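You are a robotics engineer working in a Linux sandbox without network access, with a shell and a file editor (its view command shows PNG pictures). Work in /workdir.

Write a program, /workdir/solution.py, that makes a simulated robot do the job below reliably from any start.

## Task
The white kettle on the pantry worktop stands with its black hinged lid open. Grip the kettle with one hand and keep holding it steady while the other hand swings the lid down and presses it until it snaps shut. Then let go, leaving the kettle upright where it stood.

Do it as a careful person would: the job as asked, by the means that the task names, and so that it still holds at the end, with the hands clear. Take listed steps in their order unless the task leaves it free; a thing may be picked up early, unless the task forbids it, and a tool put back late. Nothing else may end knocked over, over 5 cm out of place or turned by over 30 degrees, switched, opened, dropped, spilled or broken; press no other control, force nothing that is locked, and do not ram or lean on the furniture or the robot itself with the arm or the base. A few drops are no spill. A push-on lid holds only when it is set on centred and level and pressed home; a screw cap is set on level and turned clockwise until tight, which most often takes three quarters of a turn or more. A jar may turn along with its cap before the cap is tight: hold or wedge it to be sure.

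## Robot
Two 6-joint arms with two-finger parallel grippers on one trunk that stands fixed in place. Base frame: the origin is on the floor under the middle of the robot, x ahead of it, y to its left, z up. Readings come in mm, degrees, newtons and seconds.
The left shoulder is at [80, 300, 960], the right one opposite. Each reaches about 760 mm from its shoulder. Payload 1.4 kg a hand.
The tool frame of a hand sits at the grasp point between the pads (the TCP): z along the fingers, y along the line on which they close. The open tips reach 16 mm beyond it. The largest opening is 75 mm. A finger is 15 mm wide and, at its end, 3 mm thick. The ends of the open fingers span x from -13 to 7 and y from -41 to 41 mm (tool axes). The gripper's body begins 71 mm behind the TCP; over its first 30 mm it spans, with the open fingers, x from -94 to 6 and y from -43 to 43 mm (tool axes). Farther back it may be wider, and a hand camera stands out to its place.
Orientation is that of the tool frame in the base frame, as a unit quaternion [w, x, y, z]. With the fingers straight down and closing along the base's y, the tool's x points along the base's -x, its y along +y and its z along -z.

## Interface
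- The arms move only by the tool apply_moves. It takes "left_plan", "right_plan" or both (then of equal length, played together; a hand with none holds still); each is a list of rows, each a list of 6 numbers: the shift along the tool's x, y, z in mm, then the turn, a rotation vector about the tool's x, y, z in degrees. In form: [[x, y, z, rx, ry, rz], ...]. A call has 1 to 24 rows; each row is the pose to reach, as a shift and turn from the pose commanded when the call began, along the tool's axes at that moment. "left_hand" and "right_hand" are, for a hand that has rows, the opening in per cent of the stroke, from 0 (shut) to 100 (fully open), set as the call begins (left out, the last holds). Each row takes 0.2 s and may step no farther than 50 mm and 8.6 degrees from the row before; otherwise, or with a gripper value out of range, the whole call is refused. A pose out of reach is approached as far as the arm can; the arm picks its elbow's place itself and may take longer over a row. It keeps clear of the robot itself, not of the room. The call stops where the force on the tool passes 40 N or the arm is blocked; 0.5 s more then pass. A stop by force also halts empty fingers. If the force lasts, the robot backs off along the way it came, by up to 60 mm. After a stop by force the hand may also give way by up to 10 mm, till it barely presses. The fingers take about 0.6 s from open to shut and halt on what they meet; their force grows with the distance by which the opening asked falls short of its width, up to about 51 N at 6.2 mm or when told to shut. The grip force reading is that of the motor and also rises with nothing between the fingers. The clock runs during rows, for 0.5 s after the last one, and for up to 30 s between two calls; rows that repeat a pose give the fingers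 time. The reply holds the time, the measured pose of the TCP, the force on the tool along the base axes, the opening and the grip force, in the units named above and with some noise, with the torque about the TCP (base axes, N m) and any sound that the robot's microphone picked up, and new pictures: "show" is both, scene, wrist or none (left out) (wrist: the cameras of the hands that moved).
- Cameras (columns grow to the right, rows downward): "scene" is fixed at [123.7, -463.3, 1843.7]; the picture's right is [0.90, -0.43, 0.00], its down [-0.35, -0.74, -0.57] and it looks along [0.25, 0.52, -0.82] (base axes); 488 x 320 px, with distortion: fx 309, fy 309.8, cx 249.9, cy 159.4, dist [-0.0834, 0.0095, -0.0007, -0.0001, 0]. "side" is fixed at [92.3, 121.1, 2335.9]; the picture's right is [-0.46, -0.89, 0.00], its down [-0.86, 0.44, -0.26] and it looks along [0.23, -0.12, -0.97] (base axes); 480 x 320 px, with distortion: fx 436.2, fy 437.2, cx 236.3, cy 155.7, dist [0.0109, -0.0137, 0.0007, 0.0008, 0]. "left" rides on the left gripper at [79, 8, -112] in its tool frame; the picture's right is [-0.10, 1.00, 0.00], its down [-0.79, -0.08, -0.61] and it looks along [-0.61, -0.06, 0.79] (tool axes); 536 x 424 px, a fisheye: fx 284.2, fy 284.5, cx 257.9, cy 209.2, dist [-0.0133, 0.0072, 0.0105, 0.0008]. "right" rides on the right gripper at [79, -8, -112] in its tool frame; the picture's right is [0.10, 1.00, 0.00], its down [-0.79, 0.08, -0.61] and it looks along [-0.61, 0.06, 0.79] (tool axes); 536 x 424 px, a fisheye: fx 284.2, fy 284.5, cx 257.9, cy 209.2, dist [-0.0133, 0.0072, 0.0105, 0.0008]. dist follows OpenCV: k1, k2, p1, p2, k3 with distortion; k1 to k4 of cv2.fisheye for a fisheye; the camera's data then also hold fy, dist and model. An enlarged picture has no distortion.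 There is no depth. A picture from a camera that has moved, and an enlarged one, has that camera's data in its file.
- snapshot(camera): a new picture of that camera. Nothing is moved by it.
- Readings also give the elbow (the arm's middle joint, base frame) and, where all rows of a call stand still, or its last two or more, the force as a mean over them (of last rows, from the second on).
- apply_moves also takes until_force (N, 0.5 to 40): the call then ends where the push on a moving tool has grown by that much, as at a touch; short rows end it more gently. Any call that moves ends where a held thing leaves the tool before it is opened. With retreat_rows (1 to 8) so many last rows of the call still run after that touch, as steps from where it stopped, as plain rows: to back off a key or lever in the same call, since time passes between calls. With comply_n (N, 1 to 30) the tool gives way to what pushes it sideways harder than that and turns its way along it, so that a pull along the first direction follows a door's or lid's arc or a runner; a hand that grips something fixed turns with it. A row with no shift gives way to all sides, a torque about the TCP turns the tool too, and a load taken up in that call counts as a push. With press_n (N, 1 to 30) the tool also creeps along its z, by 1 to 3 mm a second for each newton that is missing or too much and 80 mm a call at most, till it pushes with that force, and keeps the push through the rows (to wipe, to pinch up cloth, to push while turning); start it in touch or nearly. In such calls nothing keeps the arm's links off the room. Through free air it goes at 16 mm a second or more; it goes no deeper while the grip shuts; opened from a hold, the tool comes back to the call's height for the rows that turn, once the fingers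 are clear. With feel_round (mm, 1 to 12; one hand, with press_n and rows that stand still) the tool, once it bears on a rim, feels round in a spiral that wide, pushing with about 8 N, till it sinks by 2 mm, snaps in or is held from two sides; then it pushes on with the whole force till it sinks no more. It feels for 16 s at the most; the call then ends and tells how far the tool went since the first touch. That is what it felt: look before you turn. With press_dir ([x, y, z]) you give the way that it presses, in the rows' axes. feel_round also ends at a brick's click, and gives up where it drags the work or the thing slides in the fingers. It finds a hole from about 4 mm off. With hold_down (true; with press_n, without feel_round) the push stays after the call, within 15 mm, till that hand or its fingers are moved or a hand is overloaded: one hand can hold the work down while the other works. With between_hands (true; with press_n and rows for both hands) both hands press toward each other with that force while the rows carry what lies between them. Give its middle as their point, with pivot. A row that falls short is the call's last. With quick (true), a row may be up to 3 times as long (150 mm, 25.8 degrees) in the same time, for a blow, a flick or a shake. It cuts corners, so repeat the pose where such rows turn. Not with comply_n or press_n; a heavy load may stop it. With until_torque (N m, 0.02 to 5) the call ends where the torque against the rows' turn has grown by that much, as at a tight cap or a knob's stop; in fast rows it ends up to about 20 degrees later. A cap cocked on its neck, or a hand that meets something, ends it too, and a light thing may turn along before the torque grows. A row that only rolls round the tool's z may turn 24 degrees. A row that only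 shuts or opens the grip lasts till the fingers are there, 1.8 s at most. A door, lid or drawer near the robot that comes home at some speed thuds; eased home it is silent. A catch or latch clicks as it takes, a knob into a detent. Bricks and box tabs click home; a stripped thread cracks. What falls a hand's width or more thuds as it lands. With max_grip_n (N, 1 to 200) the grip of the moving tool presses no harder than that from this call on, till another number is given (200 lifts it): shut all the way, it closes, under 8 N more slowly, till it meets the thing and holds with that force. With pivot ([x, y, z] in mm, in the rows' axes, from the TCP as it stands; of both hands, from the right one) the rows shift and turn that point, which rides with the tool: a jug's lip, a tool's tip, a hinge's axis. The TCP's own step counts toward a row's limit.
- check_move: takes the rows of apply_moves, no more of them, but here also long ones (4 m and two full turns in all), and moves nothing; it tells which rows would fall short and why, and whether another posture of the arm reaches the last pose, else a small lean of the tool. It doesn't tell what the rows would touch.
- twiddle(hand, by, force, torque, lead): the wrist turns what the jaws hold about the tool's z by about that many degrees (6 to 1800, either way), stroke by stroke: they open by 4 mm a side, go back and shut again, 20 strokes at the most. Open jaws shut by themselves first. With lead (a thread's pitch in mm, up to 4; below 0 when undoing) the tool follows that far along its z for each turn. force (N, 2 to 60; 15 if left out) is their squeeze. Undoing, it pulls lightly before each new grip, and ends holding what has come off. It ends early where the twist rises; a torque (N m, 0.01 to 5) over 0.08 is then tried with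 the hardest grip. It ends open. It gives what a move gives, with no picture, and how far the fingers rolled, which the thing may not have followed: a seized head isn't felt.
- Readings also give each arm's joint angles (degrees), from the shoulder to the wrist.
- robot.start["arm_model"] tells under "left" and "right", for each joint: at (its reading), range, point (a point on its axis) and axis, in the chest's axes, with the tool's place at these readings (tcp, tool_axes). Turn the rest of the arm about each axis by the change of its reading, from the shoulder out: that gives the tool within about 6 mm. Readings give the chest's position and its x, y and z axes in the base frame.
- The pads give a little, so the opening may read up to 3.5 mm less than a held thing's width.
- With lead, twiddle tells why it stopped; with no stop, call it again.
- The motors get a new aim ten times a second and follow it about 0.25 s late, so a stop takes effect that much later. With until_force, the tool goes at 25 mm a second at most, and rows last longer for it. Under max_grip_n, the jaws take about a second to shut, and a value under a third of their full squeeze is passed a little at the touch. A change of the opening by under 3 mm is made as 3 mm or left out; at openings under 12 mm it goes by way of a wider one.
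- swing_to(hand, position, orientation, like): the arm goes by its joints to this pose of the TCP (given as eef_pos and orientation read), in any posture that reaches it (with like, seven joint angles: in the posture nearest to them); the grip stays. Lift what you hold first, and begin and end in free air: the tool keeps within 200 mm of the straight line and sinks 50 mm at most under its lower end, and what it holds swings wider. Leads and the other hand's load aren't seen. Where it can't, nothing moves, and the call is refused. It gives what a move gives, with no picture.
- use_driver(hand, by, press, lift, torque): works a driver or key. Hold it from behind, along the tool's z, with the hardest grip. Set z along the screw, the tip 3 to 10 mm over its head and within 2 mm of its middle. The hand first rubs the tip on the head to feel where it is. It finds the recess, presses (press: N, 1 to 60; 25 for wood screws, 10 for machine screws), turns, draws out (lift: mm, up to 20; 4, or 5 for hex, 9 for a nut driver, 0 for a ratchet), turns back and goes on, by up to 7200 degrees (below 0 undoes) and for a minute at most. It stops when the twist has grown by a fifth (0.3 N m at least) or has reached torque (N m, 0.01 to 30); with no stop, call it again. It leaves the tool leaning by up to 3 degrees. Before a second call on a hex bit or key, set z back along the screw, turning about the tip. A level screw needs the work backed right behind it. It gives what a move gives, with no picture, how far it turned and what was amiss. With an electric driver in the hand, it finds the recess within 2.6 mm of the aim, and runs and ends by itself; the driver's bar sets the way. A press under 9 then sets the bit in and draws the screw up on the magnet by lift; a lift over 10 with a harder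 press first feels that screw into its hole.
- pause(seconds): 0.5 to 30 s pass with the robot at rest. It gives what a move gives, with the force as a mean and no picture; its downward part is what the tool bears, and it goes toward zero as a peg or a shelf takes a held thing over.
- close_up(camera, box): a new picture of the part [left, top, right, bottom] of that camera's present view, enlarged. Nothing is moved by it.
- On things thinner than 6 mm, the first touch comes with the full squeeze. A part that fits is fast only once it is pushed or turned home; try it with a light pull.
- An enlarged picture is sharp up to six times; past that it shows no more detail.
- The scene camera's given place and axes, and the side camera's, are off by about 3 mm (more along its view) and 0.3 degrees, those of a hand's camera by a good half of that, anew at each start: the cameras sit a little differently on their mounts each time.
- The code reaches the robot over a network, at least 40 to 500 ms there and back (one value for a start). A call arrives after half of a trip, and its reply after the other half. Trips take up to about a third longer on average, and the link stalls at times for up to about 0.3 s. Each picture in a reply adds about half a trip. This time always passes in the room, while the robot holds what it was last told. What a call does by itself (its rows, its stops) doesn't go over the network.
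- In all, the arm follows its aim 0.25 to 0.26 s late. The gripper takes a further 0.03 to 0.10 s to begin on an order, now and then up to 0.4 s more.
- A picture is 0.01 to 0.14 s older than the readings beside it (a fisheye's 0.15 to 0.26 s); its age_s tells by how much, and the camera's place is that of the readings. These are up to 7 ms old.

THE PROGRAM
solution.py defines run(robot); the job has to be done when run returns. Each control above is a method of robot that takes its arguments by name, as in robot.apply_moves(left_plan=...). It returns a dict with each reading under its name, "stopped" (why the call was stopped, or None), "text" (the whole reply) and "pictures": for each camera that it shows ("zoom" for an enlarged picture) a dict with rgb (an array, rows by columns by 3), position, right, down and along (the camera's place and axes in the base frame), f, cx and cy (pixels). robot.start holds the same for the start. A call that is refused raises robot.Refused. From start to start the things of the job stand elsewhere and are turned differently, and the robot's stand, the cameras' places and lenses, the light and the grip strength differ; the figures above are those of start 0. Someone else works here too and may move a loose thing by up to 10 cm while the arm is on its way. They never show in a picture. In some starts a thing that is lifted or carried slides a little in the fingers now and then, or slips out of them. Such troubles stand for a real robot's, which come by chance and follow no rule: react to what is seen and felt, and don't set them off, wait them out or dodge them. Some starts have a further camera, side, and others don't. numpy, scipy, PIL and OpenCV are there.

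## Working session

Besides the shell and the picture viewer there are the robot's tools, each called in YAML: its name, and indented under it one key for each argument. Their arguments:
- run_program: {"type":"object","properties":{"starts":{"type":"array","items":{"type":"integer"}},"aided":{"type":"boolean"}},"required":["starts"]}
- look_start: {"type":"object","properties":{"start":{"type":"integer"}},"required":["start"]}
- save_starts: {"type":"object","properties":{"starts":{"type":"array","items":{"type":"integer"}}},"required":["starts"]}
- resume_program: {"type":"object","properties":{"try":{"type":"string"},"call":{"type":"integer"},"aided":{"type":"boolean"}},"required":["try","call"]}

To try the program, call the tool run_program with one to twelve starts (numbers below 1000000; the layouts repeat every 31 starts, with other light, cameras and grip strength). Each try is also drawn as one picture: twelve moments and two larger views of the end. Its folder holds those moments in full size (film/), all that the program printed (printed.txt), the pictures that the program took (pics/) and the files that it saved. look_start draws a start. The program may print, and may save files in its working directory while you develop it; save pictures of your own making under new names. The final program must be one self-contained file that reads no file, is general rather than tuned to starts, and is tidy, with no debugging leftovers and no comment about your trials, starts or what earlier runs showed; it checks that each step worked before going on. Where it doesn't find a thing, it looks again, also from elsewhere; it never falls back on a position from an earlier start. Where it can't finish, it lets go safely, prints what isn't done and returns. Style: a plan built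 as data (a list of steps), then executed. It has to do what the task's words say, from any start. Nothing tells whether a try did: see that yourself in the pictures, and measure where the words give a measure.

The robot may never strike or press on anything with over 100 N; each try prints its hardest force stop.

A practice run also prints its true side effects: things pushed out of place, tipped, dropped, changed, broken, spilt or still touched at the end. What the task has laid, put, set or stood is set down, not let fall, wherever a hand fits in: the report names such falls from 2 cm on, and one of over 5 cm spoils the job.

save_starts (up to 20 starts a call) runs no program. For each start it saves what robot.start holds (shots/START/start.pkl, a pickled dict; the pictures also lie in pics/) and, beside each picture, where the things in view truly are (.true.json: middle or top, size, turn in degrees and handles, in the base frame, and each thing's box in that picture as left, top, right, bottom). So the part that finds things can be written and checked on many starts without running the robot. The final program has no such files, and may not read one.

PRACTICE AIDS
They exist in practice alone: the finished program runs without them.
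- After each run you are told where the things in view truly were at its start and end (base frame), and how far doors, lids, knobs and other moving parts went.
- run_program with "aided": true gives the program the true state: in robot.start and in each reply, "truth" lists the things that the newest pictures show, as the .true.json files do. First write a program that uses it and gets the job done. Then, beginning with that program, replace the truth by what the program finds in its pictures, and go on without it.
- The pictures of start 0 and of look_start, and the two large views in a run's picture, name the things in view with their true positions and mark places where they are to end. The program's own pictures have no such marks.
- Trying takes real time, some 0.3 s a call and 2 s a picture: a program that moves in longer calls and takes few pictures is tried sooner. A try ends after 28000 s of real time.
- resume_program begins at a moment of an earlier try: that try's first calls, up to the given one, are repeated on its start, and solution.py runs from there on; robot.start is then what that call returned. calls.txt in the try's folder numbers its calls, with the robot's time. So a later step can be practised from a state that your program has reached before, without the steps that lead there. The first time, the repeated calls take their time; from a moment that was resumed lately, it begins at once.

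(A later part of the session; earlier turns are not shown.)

run_program:
  starts: [930017,775003,775004,775007,775009,775010,775011,775013,775014,775016,775020,775027]

```text
start 930017: the program ran to its end; ended at 169 s after 67 calls; force stops 0; side effects: none; picture: runs/022_start930017/film.png
truly, at the start (base frame, mm): kettle middle [484.0, 17.0, 1008.0], turned -12.0 degrees; kettle lid middle [505.0, 13.0, 1166.0], turned to 81.9 degrees (shut 0.0, open 82.0); bread roll middle [448.0, 240.0, 933.0]; teaspoon middle [428.0, -430.0, 917.0], turned 10.0 degrees; side plate middle [448.0, 480.0, 920.0], turned 0.0 degrees; mug middle [448.0, -260.0, 957.0], turned -72.0 degrees; sandwich press switch middle [597.0, 240.0, 938.0], turned to -7.0 degrees (shut -7.0, open 7.0); sandwich press plate middle [711.0, 350.0, 1003.0], turned to -0.0 degrees (shut 0.0, open 100.0); mug middle [501.0, 670.0, 957.0], turned 0.0 degrees; coffee machine switch middle [643.0, -398.0, 928.0], turned to -7.0 degrees (shut -7.0, open 7.0); sandwich press middle [734.0, 350.0, 944.0], turned -90.0 degrees; kettle switch middle [487.0, -82.0, 932.0], turned to -0.0 degrees (shut 0.0, open 14.0)
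truly, at the end (base frame, mm): kettle middle [485.0, 17.0, 1008.0], turned -10.0 degrees; kettle lid middle [458.0, 22.0, 1109.0], turned to -0.0 degrees (shut 0.0, open 82.0); bread roll middle [448.0, 240.0, 933.0]; mug middle [448.0, -260.0, 957.0], turned -72.0 degrees; kettle switch middle [491.0, -83.0, 932.0], turned to 0.0 degrees (shut 0.0, open 14.0); teaspoon middle [428.0, -430.0, 917.0], turned 10.0 degrees; side plate middle [448.0, 480.0, 920.0], turned 0.0 degrees; sandwich press switch middle [597.0, 240.0, 938.0], turned to -7.0 degrees (shut -7.0, open 7.0)
truly, parts that move: kettle lid turns from 0 (shut) to 82 (open) degrees: 81.9 at the start, -0 to 81.9 on the way, -0 at the end; sandwich press switch turns from -7 (shut) to 7 (open) degrees: -7 at the start, -7 to -7 on the way, -7 at the end; sandwich press plate turns from 0 (shut) to 100 (open) degrees: -0 at the start, -0 to -0 on the way, -0 at the end; coffee machine switch turns from -7 (shut) to 7 (open) degrees: -7 at the start, -7 to -7 on the way, -7 at the end; kettle switch turns from 0 (shut) to 14 (open) degrees: -0 at the start, -0 to -0 on the way, 0 at the end; coffee machine lid turns from 0 (shut) to 100 (open) degrees: -0 at the start, -0 to -0 on the way, -0 at the end
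The lid is shut and the hands are clear.

start 775003: the program ran to its end; ended at 160 s after 65 calls; force stops 0; side effects: none; picture: runs/022_start775003/film.png
truly, at the start (base frame, mm): kettle middle [483.0, -4.0, 1008.0], turned -133.0 degrees; kettle lid middle [469.0, -20.0, 1166.0], turned to 81.9 degrees (shut 0.0, open 82.0); mug middle [498.0, -260.0, 957.0], turned -72.0 degrees; bread roll middle [498.0, 240.0, 933.0]; teaspoon middle [478.0, -430.0, 917.0], turned 10.0 degrees; side plate middle [498.0, 480.0, 920.0], turned 0.0 degrees; kettle switch middle [397.0, 45.0, 932.0], turned to -0.0 degrees (shut 0.0, open 14.0); sandwich press switch middle [647.0, 240.0, 938.0], turned to -7.0 degrees (shut -7.0, open 7.0); coffee machine switch middle [693.0, -398.0, 928.0], turned to -7.0 degrees (shut -7.0, open 7.0); pantry unit cupboard door middle [427.0, -178.0, 515.0], turned to 0.0 degrees (shut 0.0, open 94.0); snack cupboard second door middle [407.0, 380.0, 480.0], turned to 0.0 degrees (shut 0.0, open 92.0); mug middle [551.0, 670.0, 957.0], turned 0.0 degrees
truly, at the end (base frame, mm): kettle middle [484.0, -4.0, 1008.0], turned -133.0 degrees; kettle lid middle [503.0, 16.0, 1109.0], turned to -0.0 degrees (shut 0.0, open 82.0); mug middle [498.0, -260.0, 957.0], turned -72.0 degrees; kettle switch middle [397.0, 44.0, 932.0], turned to 0.0 degrees (shut 0.0, open 14.0); bread roll middle [498.0, 240.0, 933.0]; teaspoon middle [478.0, -430.0, 917.0], turned 10.0 degrees; side plate middle [498.0, 480.0, 920.0], turned 0.0 degrees
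truly, parts that move: kettle lid turns from 0 (shut) to 82 (open) degrees: 81.9 at the start, -0 to 81.9 on the way, -0 at the end; kettle switch turns from 0 (shut) to 14 (open) degrees: -0 at the start, -0 to -0 on the way, 0 at the end; sandwich press switch turns from -7 (shut) to 7 (open) degrees: -7 at the start, -7 to -7 on the way, -7 at the end; coffee machine switch turns from -7 (shut) to 7 (open) degrees: -7 at the start, -7 to -7 on the way, -7 at the end; pantry unit cupboard door turns from 0 (shut) to 94 (open) degrees: 0 at the start, 0 to 0 on the way, 0 at the end; snack cupboard second door turns from 0 (shut) to 92 (open) degrees: 0 at the start, 0 to 0 on the way, 0 at the end; sandwich press plate turns from 0 (shut) to 100 (open) degrees: -0 at the start, -0 to -0 on the way, -0 at the end
The lid is shut and the hands are clear.

start 775004: the program ran to its end; ended at 162 s after 66 calls; force stops 0; side effects: none; picture: runs/022_start775004/film.png
truly, at the start (base frame, mm): kettle middle [571.0, 19.0, 1008.0], turned 174.0 degrees; kettle lid middle [549.0, 21.0, 1166.0], turned to 81.9 degrees (shut 0.0, open 82.0); mug middle [598.0, -260.0, 957.0], turned -72.0 degrees; bread roll middle [598.0, 240.0, 933.0]; teaspoon middle [578.0, -430.0, 917.0], turned 10.0 degrees; kettle switch middle [556.0, 118.0, 932.0], turned to -0.0 degrees (shut 0.0, open 14.0); side plate middle [598.0, 480.0, 920.0], turned 0.0 degrees; pantry unit cupboard door middle [527.0, -178.0, 515.0], turned to 0.0 degrees (shut 0.0, open 94.0); coffee machine switch middle [793.0, -398.0, 928.0], turned to -7.0 degrees (shut -7.0, open 7.0); snack cupboard second door middle [507.0, 380.0, 480.0], turned to 0.0 degrees (shut 0.0,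 open 92.0); mug middle [651.0, 670.0, 957.0], turned 0.0 degrees
truly, at the end (base frame, mm): kettle middle [571.0, 19.0, 1008.0], turned 175.0 degrees; kettle lid middle [599.0, 16.0, 1109.0], turned to -0.0 degrees (shut 0.0, open 82.0); kettle switch middle [556.0, 117.0, 932.0], turned to 0.0 degrees (shut 0.0, open 14.0); mug middle [598.0, -260.0, 957.0], turned -72.0 degrees; bread roll middle [598.0, 240.0, 933.0]
truly, parts that move: kettle lid turns from 0 (shut) to 82 (open) degrees: 81.9 at the start, -0 to 81.9 on the way, -0 at the end; kettle switch turns from 0 (shut) to 14 (open) degrees: -0 at the start, -0 to -0 on the way, 0 at the end; pantry unit cupboard door turns from 0 (shut) to 94 (open) degrees: 0 at the start, 0 to 0 on the way, 0 at the end; coffee machine switch turns from -7 (shut) to 7 (open) degrees: -7 at the start, -7 to -7 on the way, -7 at the end; snack cupboard second door turns from 0 (shut) to 92 (open) degrees: 0 at the start, 0 to 0 on the way, 0 at the end; sandwich press switch turns from -7 (shut) to 7 (open) degrees: -7 at the start, -7 to -7 on the way, -7 at the end; coffee machine lid turns from 0 (shut) to 100 (open) degrees: -0 at the start, -0 to -0 on the way, -0 at the end
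The lid is shut and the hands are clear.

start 775007: the program ran to its end; ended at 161 s after 67 calls; force stops 0; side effects: none; picture: runs/022_start775007/film.png
truly, at the start (base frame, mm): kettle middle [459.0, -15.0, 1008.0], turned 79.0 degrees; kettle lid middle [463.0, 6.0, 1166.0], turned to 81.9 degrees (shut 0.0, open 82.0); mug middle [498.0, -260.0, 957.0], turned -72.0 degrees; bread roll middle [498.0, 240.0, 933.0]; teaspoon middle [478.0, -430.0, 917.0], turned 10.0 degrees; side plate middle [498.0, 480.0, 920.0], turned 0.0 degrees; sandwich press switch middle [647.0, 240.0, 938.0], turned to -7.0 degrees (shut -7.0, open 7.0); kettle switch middle [558.0, -10.0, 932.0], turned to -0.0 degrees (shut 0.0, open 14.0); coffee machine switch middle [693.0, -398.0, 928.0], turned to -7.0 degrees (shut -7.0, open 7.0); pantry unit cupboard door middle [427.0, -178.0, 515.0], turned to 0.0 degrees (shut 0.0, open 94.0); snack cupboard second door middle [407.0, 380.0, 480.0], turned to 0.0 degrees (shut 0.0, open 92.0); mug middle [551.0, 670.0, 957.0], turned 0.0 degrees
truly, at the end (base frame, mm): kettle middle [459.0, -15.0, 1008.0], turned 79.0 degrees; kettle lid middle [453.0, -42.0, 1109.0], turned to -0.0 degrees (shut 0.0, open 82.0); mug middle [498.0, -260.0, 957.0], turned -72.0 degrees; bread roll middle [498.0, 240.0, 933.0]; teaspoon middle [478.0, -430.0, 917.0], turned 10.0 degrees; side plate middle [498.0, 480.0, 920.0], turned 0.0 degrees; kettle switch middle [558.0, -10.0, 932.0], turned to 0.0 degrees (shut 0.0, open 14.0)
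truly, parts that move: kettle lid turns from 0 (shut) to 82 (open) degrees: 81.9 at the start, -0 to 81.9 on the way, -0 at the end; sandwich press switch turns from -7 (shut) to 7 (open) degrees: -7 at the start, -7 to -7 on the way, -7 at the end; kettle switch turns from 0 (shut) to 14 (open) degrees: -0 at the start, -0 to -0 on the way, 0 at the end; coffee machine switch turns from -7 (shut) to 7 (open) degrees: -7 at the start, -7 to -7 on the way, -7 at the end; pantry unit cupboard door turns from 0 (shut) to 94 (open) degrees: 0 at the start, 0 to 0 on the way, 0 at the end; snack cupboard second door turns from 0 (shut) to 92 (open) degrees: 0 at the start, 0 to 0 on the way, 0 at the end; sandwich press plate turns from 0 (shut) to 100 (open) degrees: -0 at the start, -0 to -0 on the way, -0 at the end
The lid is shut and the hands are clear.

start 775009: the program ran to its end; ended at 175 s after 65 calls; force stops 0; side effects: none; picture: runs/022_start775009/film.png
truly, at the start (base frame, mm): kettle middle [437.0, -69.0, 1008.0], turned -119.0 degrees; kettle lid middle [427.0, -88.0, 1166.0], turned to 81.9 degrees (shut 0.0, open 82.0); bread roll middle [448.0, 190.0, 933.0]; side plate middle [448.0, 430.0, 920.0], turned 0.0 degrees; teaspoon middle [428.0, -480.0, 917.0], turned 10.0 degrees; mug middle [448.0, -310.0, 957.0], turned -72.0 degrees; sandwich press switch middle [597.0, 190.0, 938.0], turned to -7.0 degrees (shut -7.0, open 7.0); kettle switch middle [341.0, -43.0, 932.0], turned to -0.0 degrees (shut 0.0, open 14.0); mug middle [501.0, 620.0, 957.0], turned 0.0 degrees; sandwich press plate middle [711.0, 300.0, 1003.0], turned to -0.0 degrees (shut 0.0, open 100.0); coffee machine switch middle [643.0,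 -448.0, 928.0], turned to -7.0 degrees (shut -7.0, open 7.0); microwave timer dial middle [548.0, 647.0, 1007.0], turned to -0.0 degrees (shut 0.0, open 300.0); microwave power dial middle [548.0, 647.0, 1104.0], turned to 180.0 degrees (shut 0.0, open 180.0); sandwich press middle [734.0, 300.0, 944.0], turned -90.0 degrees
truly, at the end (base frame, mm): kettle middle [437.0, -69.0, 1008.0], turned -119.0 degrees; kettle lid middle [451.0, -44.0, 1109.0], turned to -0.0 degrees (shut 0.0, open 82.0); mug middle [448.0, -310.0, 957.0], turned -72.0 degrees; bread roll middle [448.0, 190.0, 933.0]; kettle switch middle [341.0, -43.0, 932.0], turned to 0.0 degrees (shut 0.0, open 14.0); side plate middle [448.0, 430.0, 920.0], turned 0.0 degrees; teaspoon middle [428.0, -480.0, 917.0], turned 10.0 degrees; sandwich press switch middle [597.0, 190.0, 938.0], turned to -7.0 degrees (shut -7.0, open 7.0)
truly, parts that move: kettle lid turns from 0 (shut) to 82 (open) degrees: 81.9 at the start, -0 to 81.9 on the way, -0 at the end; sandwich press switch turns from -7 (shut) to 7 (open) degrees: -7 at the start, -7 to -7 on the way, -7 at the end; kettle switch turns from 0 (shut) to 14 (open) degrees: -0 at the start, -0 to -0 on the way, 0 at the end; sandwich press plate turns from 0 (shut) to 100 (open) degrees: -0 at the start, -0 to -0 on the way, -0 at the end; coffee machine switch turns from -7 (shut) to 7 (open) degrees: -7 at the start, -7 to -7 on the way, -7 at the end; microwave timer dial turns from 0 (shut) to 300 (open) degrees: -0 at the start, -0 to -0 on the way, -0 at the end; microwave power dial turns from 0 (shut) to 180 (open) degrees: 180 at the start, 180 to 180 on the way, 180 at the end
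The lid is shut and the hands are clear.

start 775010: the program ran to its end; ended at 164 s after 69 calls; force stops 0; side effects: none; picture: runs/022_start775010/film.png
truly, at the start (base frame, mm): kettle middle [562.0, -53.0, 1008.0], turned -133.0 degrees; kettle lid middle [548.0, -69.0, 1166.0], turned to 81.9 degrees (shut 0.0, open 82.0); mug middle [548.0, -310.0, 957.0], turned -72.0 degrees; bread roll middle [548.0, 190.0, 933.0]; side plate middle [548.0, 430.0, 920.0], turned 0.0 degrees; teaspoon middle [528.0, -480.0, 917.0], turned 10.0 degrees; kettle switch middle [476.0, -4.0, 932.0], turned to -0.0 degrees (shut 0.0, open 14.0); sandwich press switch middle [697.0, 190.0, 938.0], turned to -7.0 degrees (shut -7.0, open 7.0); pantry unit cupboard door middle [477.0, -228.0, 515.0], turned to 0.0 degrees (shut 0.0, open 94.0); mug middle [601.0, 620.0, 957.0], turned 0.0 degrees; snack cupboard second door middle [457.0, 330.0, 480.0], turned to 0.0 degrees (shut 0.0, open 92.0)
truly, at the end (base frame, mm): kettle middle [563.0, -53.0, 1008.0], turned -133.0 degrees; kettle lid middle [582.0, -33.0, 1109.0], turned to -0.0 degrees (shut 0.0, open 82.0); mug middle [548.0, -310.0, 957.0], turned -72.0 degrees; bread roll middle [548.0, 190.0, 933.0]; kettle switch middle [476.0, -6.0, 932.0], turned to 0.0 degrees (shut 0.0, open 14.0); side plate middle [548.0, 430.0, 920.0], turned 0.0 degrees
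truly, parts that move: kettle lid turns from 0 (shut) to 82 (open) degrees: 81.9 at the start, -0 to 81.9 on the way, -0 at the end; kettle switch turns from 0 (shut) to 14 (open) degrees: -0 at the start, -0 to -0 on the way, 0 at the end; sandwich press switch turns from -7 (shut) to 7 (open) degrees: -7 at the start, -7 to -7 on the way, -7 at the end; pantry unit cupboard door turns from 0 (shut) to 94 (open) degrees: 0 at the start, 0 to 0 on the way, 0 at the end; snack cupboard second door turns from 0 (shut) to 92 (open) degrees: 0 at the start, 0 to 0 on the way, 0 at the end; coffee machine switch turns from -7 (shut) to 7 (open) degrees: -7 at the start, -7 to -7 on the way, -7 at the end; sandwich press plate turns from 0 (shut) to 100 (open) degrees: -0 at the start, -0 to -0 on the way, -0 at the end
The lid is shut and the hands are clear.

start 775011: the program ran to its end; ended at 165 s after 70 calls; force stops 0; side effects: none; picture: runs/022_start775011/film.png
truly, at the start (base frame, mm): kettle middle [516.0, -20.0, 1008.0], turned -109.0 degrees; kettle lid middle [509.0, -40.0, 1166.0], turned to 81.9 degrees (shut 0.0, open 82.0); mug middle [498.0, -260.0, 957.0], turned -72.0 degrees; bread roll middle [498.0, 240.0, 933.0]; teaspoon middle [478.0, -430.0, 917.0], turned 10.0 degrees; side plate middle [498.0, 480.0, 920.0], turned 0.0 degrees; kettle switch middle [417.0, -11.0, 932.0], turned to -0.0 degrees (shut 0.0, open 14.0); sandwich press switch middle [647.0, 240.0, 938.0], turned to -7.0 degrees (shut -7.0, open 7.0); pantry unit cupboard door middle [427.0, -178.0, 515.0], turned to 0.0 degrees (shut 0.0, open 94.0); snack cupboard second door middle [407.0, 380.0, 480.0], turned to 0.0 degrees (shut 0.0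, open 92.0); mug middle [551.0, 670.0, 957.0], turned 0.0 degrees
truly, at the end (base frame, mm): kettle middle [517.0, -20.0, 1008.0], turned -108.0 degrees; kettle lid middle [526.0, 6.0, 1109.0], turned to -0.0 degrees (shut 0.0, open 82.0); mug middle [498.0, -260.0, 957.0], turned -72.0 degrees; bread roll middle [498.0, 240.0, 933.0]; kettle switch middle [417.0, -13.0, 932.0], turned to 0.0 degrees (shut 0.0, open 14.0); teaspoon middle [478.0, -430.0, 917.0], turned 10.0 degrees; side plate middle [498.0, 480.0, 920.0], turned 0.0 degrees
truly, parts that move: kettle lid turns from 0 (shut) to 82 (open) degrees: 81.9 at the start, -0 to 81.9 on the way, -0 at the end; kettle switch turns from 0 (shut) to 14 (open) degrees: -0 at the start, -0 to -0 on the way, 0 at the end; sandwich press switch turns from -7 (shut) to 7 (open) degrees: -7 at the start, -7 to -7 on the way, -7 at the end; pantry unit cupboard door turns from 0 (shut) to 94 (open) degrees: 0 at the start, 0 to 0 on the way, 0 at the end; snack cupboard second door turns from 0 (shut) to 92 (open) degrees: 0 at the start, 0 to 0 on the way, 0 at the end; coffee machine switch turns from -7 (shut) to 7 (open) degrees: -7 at the start, -7 to -7 on the way, -7 at the end; coffee machine lid turns from 0 (shut) to 100 (open) degrees: -0 at the start, -0 to -0 on the way, -0 at the end; sandwich press plate turns from 0 (shut) to 100 (open) degrees: -0 at the start, -0 to -0 on the way, -0 at the end
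The lid is shut and the hands are clear.

start 775013: the program ran to its end; ended at 157 s after 66 calls; force stops 0; side effects: none; picture: runs/022_start775013/film.png
truly, at the start (base frame, mm): kettle middle [528.0, -36.0, 1008.0], turned 98.0 degrees; kettle lid middle [524.0, -14.0, 1166.0], turned to 81.9 degrees (shut 0.0, open 82.0); mug middle [498.0, -260.0, 957.0], turned -72.0 degrees; bread roll middle [498.0, 240.0, 933.0]; teaspoon middle [478.0, -430.0, 917.0], turned 10.0 degrees; side plate middle [498.0, 480.0, 920.0], turned 0.0 degrees; sandwich press switch middle [647.0, 240.0, 938.0], turned to -7.0 degrees (shut -7.0, open 7.0); coffee machine switch middle [693.0, -398.0, 928.0], turned to -7.0 degrees (shut -7.0, open 7.0); pantry unit cupboard door middle [427.0, -178.0, 515.0], turned to 0.0 degrees (shut 0.0, open 94.0); snack cupboard second door middle [407.0, 380.0, 480.0], turned to 0.0 degrees (shut 0.0, open 92.0); kettle switch middle [620.0, 1.0, 932.0], turned to -0.0 degrees (shut 0.0, open 14.0); mug middle [551.0, 670.0, 957.0], turned 0.0 degrees
truly, at the end (base frame, mm): kettle middle [528.0, -35.0, 1008.0], turned 97.0 degrees; kettle lid middle [531.0, -63.0, 1109.0], turned to -0.0 degrees (shut 0.0, open 82.0); mug middle [498.0, -260.0, 957.0], turned -72.0 degrees; bread roll middle [498.0, 240.0, 933.0]; teaspoon middle [478.0, -430.0, 917.0], turned 10.0 degrees; side plate middle [498.0, 480.0, 920.0], turned 0.0 degrees
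truly, parts that move: kettle lid turns from 0 (shut) to 82 (open) degrees: 81.9 at the start, -0 to 81.9 on the way, -0 at the end; sandwich press switch turns from -7 (shut) to 7 (open) degrees: -7 at the start, -7 to -7 on the way, -7 at the end; coffee machine switch turns from -7 (shut) to 7 (open) degrees: -7 at the start, -7 to -7 on the way, -7 at the end; pantry unit cupboard door turns from 0 (shut) to 94 (open) degrees: 0 at the start, 0 to 0 on the way, 0 at the end; snack cupboard second door turns from 0 (shut) to 92 (open) degrees: 0 at the start, 0 to 0 on the way, 0 at the end; kettle switch turns from 0 (shut) to 14 (open) degrees: -0 at the start, -0 to -0 on the way, 0 at the end; sandwich press plate turns from 0 (shut) to 100 (open) degrees: -0 at the start, -0 to -0 on the way, -0 at the end; coffee machine lid turns from 0 (shut) to 100 (open) degrees: -0 at the start, -0 to -0 on the way, -0 at the end
The lid is shut and the hands are clear.

start 775014: the program ran to its end; ended at 180 s after 63 calls; force stops 0; side effects: none; picture: runs/022_start775014/film.png
truly, at the start (base frame, mm): kettle middle [531.0, 20.0, 1008.0], turned 172.0 degrees; kettle lid middle [509.0, 22.0, 1166.0], turned to 81.9 degrees (shut 0.0, open 82.0); bread roll middle [548.0, 290.0, 933.0]; teaspoon middle [528.0, -380.0, 917.0], turned 10.0 degrees; mug middle [548.0, -210.0, 957.0], turned -72.0 degrees; kettle switch middle [521.0, 119.0, 932.0], turned to -0.0 degrees (shut 0.0, open 14.0); side plate middle [548.0, 530.0, 920.0], turned 0.0 degrees; sandwich press switch middle [697.0, 290.0, 938.0], turned to -7.0 degrees (shut -7.0, open 7.0); coffee machine switch middle [743.0, -348.0, 928.0], turned to -7.0 degrees (shut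 -7.0, open 7.0); pantry unit cupboard door middle [477.0, -128.0, 515.0], turned to 0.0 degrees (shut 0.0, open 94.0)
truly, at the end (base frame, mm): kettle middle [531.0, 20.0, 1008.0], turned 171.0 degrees; kettle lid middle [558.0, 15.0, 1109.0], turned to -0.0 degrees (shut 0.0, open 82.0); mug middle [548.0, -210.0, 957.0], turned -72.0 degrees; kettle switch middle [522.0, 119.0, 932.0], turned to 0.0 degrees (shut 0.0, open 14.0); bread roll middle [548.0, 290.0, 933.0]; teaspoon middle [528.0, -380.0, 917.0], turned 10.0 degrees
truly, parts that move: kettle lid turns from 0 (shut) to 82 (open) degrees: 81.9 at the start, -0 to 81.9 on the way, -0 at the end; kettle switch turns from 0 (shut) to 14 (open) degrees: -0 at the start, -0 to -0 on the way, 0 at the end; sandwich press switch turns from -7 (shut) to 7 (open) degrees: -7 at the start, -7 to -7 on the way, -7 at the end; coffee machine switch turns from -7 (shut) to 7 (open) degrees: -7 at the start, -7 to -7 on the way, -7 at the end; pantry unit cupboard door turns from 0 (shut) to 94 (open) degrees: 0 at the start, 0 to 0 on the way, 0 at the end; coffee machine lid turns from 0 (shut) to 100 (open) degrees: -0 at the start, -0 to -0 on the way, -0 at the end
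The lid is shut and the hands are clear.

start 775016: the program ran to its end; ended at 160 s after 71 calls; force stops 0; side effects: none; picture: runs/022_start775016/film.png
truly, at the start (base frame, mm): kettle middle [516.0, -32.0, 1008.0], turned 166.0 degrees; kettle lid middle [495.0, -28.0, 1166.0], turned to 81.9 degrees (shut 0.0, open 82.0); mug middle [498.0, -310.0, 957.0], turned -72.0 degrees; bread roll middle [498.0, 190.0, 933.0]; side plate middle [498.0, 430.0, 920.0], turned 0.0 degrees; teaspoon middle [478.0, -480.0, 917.0], turned 10.0 degrees; kettle switch middle [516.0, 67.0, 932.0], turned to -0.0 degrees (shut 0.0, open 14.0); sandwich press switch middle [647.0, 190.0, 938.0], turned to -7.0 degrees (shut -7.0, open 7.0); pantry unit cupboard door middle [427.0, -228.0, 515.0], turned to 0.0 degrees (shut 0.0, open 94.0); mug middle [551.0, 620.0, 957.0], turned 0.0 degrees; coffee machine switch middle [693.0, -448.0, 928.0], turned to -7.0 degrees (shut -7.0, open 7.0); snack cupboard second door middle [407.0, 330.0, 480.0], turned to 0.0 degrees (shut 0.0, open 92.0)
truly, at the end (base frame, mm): kettle middle [516.0, -32.0, 1008.0], turned 166.0 degrees; kettle lid middle [543.0, -39.0, 1109.0], turned to -0.0 degrees (shut 0.0, open 82.0); mug middle [498.0, -310.0, 957.0], turned -72.0 degrees; bread roll middle [498.0, 190.0, 933.0]; kettle switch middle [517.0, 67.0, 932.0], turned to 0.0 degrees (shut 0.0, open 14.0); side plate middle [498.0, 430.0, 920.0], turned 0.0 degrees; teaspoon middle [478.0, -480.0, 917.0], turned 10.0 degrees
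truly, parts that move: kettle lid turns from 0 (shut) to 82 (open) degrees: 81.9 at the start, -0 to 81.9 on the way, -0 at the end; kettle switch turns from 0 (shut) to 14 (open) degrees: -0 at the start, -0 to -0 on the way, 0 at the end; sandwich press switch turns from -7 (shut) to 7 (open) degrees: -7 at the start, -7 to -7 on the way, -7 at the end; pantry unit cupboard door turns from 0 (shut) to 94 (open) degrees: 0 at the start, 0 to 0 on the way, 0 at the end; coffee machine switch turns from -7 (shut) to 7 (open) degrees: -7 at the start, -7 to -7 on the way, -7 at the end; snack cupboard second door turns from 0 (shut) to 92 (open) degrees: 0 at the start, 0 to 0 on the way, 0 at the end; coffee machine lid turns from 0 (shut) to 100 (open) degrees: -0 at the start, -0 to -0 on the way, -0 at the end
The lid is shut and the hands are clear.

start 775020: the program ran to its end; ended at 196 s after 70 calls; force stops 0; side effects: none; picture: runs/022_start775020/film.png
truly, at the start (base frame, mm): kettle middle [555.0, -7.0, 1008.0], turned 85.0 degrees; kettle lid middle [557.0, 15.0, 1166.0], turned to 81.9 degrees (shut 0.0, open 82.0); mug middle [498.0, -260.0, 957.0], turned -72.0 degrees; bread roll middle [498.0, 240.0, 933.0]; teaspoon middle [478.0, -430.0, 917.0], turned 10.0 degrees; side plate middle [498.0, 480.0, 920.0], turned 0.0 degrees; sandwich press switch middle [647.0, 240.0, 938.0], turned to -7.0 degrees (shut -7.0, open 7.0); coffee machine switch middle [693.0, -398.0, 928.0], turned to -7.0 degrees (shut -7.0, open 7.0); pantry unit cupboard door middle [427.0, -178.0, 515.0], turned to 0.0 degrees (shut 0.0, open 94.0); snack cupboard second door middle [407.0, 380.0, 480.0], turned to 0.0 degrees (shut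 0.0, open 92.0); mug middle [551.0, 670.0, 957.0], turned 0.0 degrees
truly, at the end (base frame, mm): kettle middle [555.0, -6.0, 1008.0], turned 84.0 degrees; kettle lid middle [552.0, -34.0, 1109.0], turned to -0.0 degrees (shut 0.0, open 82.0); mug middle [498.0, -260.0, 957.0], turned -72.0 degrees; bread roll middle [498.0, 240.0, 933.0]; teaspoon middle [478.0, -430.0, 917.0], turned 10.0 degrees; side plate middle [498.0, 480.0, 920.0], turned 0.0 degrees
truly, parts that move: kettle lid turns from 0 (shut) to 82 (open) degrees: 81.9 at the start, -0 to 81.9 on the way, -0 at the end; sandwich press switch turns from -7 (shut) to 7 (open) degrees: -7 at the start, -7 to -7 on the way, -7 at the end; coffee machine switch turns from -7 (shut) to 7 (open) degrees: -7 at the start, -7 to -7 on the way, -7 at the end; pantry unit cupboard door turns from 0 (shut) to 94 (open) degrees: 0 at the start, 0 to 0 on the way, 0 at the end; snack cupboard second door turns from 0 (shut) to 92 (open) degrees: 0 at the start, 0 to 0 on the way, 0 at the end; kettle switch turns from 0 (shut) to 14 (open) degrees: -0 at the start, -0 to -0 on the way, 0 at the end; sandwich press plate turns from 0 (shut) to 100 (open) degrees: -0 at the start, -0 to -0 on the way, -0 at the end; coffee machine lid turns from 0 (shut) to 100 (open) degrees: -0 at the start, -0 to -0 on the way, -0 at the end
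The lid is shut and the hands are clear.

start 775027: the program ran to its end; ended at 159 s after 61 calls; force stops 0; side effects: none; picture: runs/022_start775027/film.png
truly, at the start (base frame, mm): kettle middle [502.0, -47.0, 1008.0], turned -159.0 degrees; kettle lid middle [481.0, -55.0, 1166.0], turned to 81.9 degrees (shut 0.0, open 82.0); mug middle [498.0, -310.0, 957.0], turned -72.0 degrees; bread roll middle [498.0, 190.0, 933.0]; side plate middle [498.0, 430.0, 920.0], turned 0.0 degrees; teaspoon middle [478.0, -480.0, 917.0], turned 10.0 degrees; kettle switch middle [445.0, 35.0, 932.0], turned to -0.0 degrees (shut 0.0, open 14.0); pantry unit cupboard door middle [427.0, -228.0, 515.0], turned to 0.0 degrees (shut 0.0, open 94.0); mug middle [551.0, 620.0, 957.0], turned 0.0 degrees; snack cupboard second door middle [407.0, 330.0, 480.0], turned to 0.0 degrees (shut 0.0, open 92.0); coffee machine switch middle [693.0, -448.0, 928.0], turned to -7.0 degrees (shut -7.0, open 7.0)
truly, at the end (base frame, mm): kettle middle [502.0, -47.0, 1008.0], turned -159.0 degrees; kettle lid middle [528.0, -38.0, 1109.0], turned to -0.0 degrees (shut 0.0, open 82.0); mug middle [498.0, -310.0, 957.0], turned -72.0 degrees; bread roll middle [498.0, 190.0, 933.0]; kettle switch middle [445.0, 34.0, 932.0], turned to 0.0 degrees (shut 0.0, open 14.0); side plate middle [498.0, 430.0, 920.0], turned 0.0 degrees; teaspoon middle [478.0, -480.0, 917.0], turned 10.0 degrees
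truly, parts that move: kettle lid turns from 0 (shut) to 82 (open) degrees: 81.9 at the start, -0 to 81.9 on the way, -0 at the end; kettle switch turns from 0 (shut) to 14 (open) degrees: -0 at the start, -0 to -0 on the way, 0 at the end; pantry unit cupboard door turns from 0 (shut) to 94 (open) degrees: 0 at the start, 0 to 0 on the way, 0 at the end; snack cupboard second door turns from 0 (shut) to 92 (open) degrees: 0 at the start, 0 to 0 on the way, 0 at the end; coffee machine switch turns from -7 (shut) to 7 (open) degrees: -7 at the start, -7 to -7 on the way, -7 at the end; sandwich press switch turns from -7 (shut) to 7 (open) degrees: -7 at the start, -7 to -7 on the way, -7 at the end; sandwich press plate turns from 0 (shut) to 100 (open) degrees: -0 at the start, -0 to -0 on the way, -0 at the end
The lid is shut and the hands are clear.
```

```bash
cd /workdir; md5sum solution.py sol_final2.py; grep -n -i -E "open\(|truth|pickle|debug|TODO|start [0-9]|print\(" solution.py; cat runs/02[12]_*/printed.txt | sort | uniq -c
```

```text
656e0acffc0aeedd3d220c6aa9dc8eb3  solution.py
656e0acffc0aeedd3d220c6aa9dc8eb3  sol_final2.py
1342:            print("The kettle has shifted on the worktop.")
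1373:            print(f"Could not {name}: {trouble}.")
1383:            print("The lid is shut and the hands are clear.")
1387:    print("Not done:", "; ".join(step[0] for step in PLAN if step in undone and step not in cleared))
     24 The lid is shut and the hands are clear.
```

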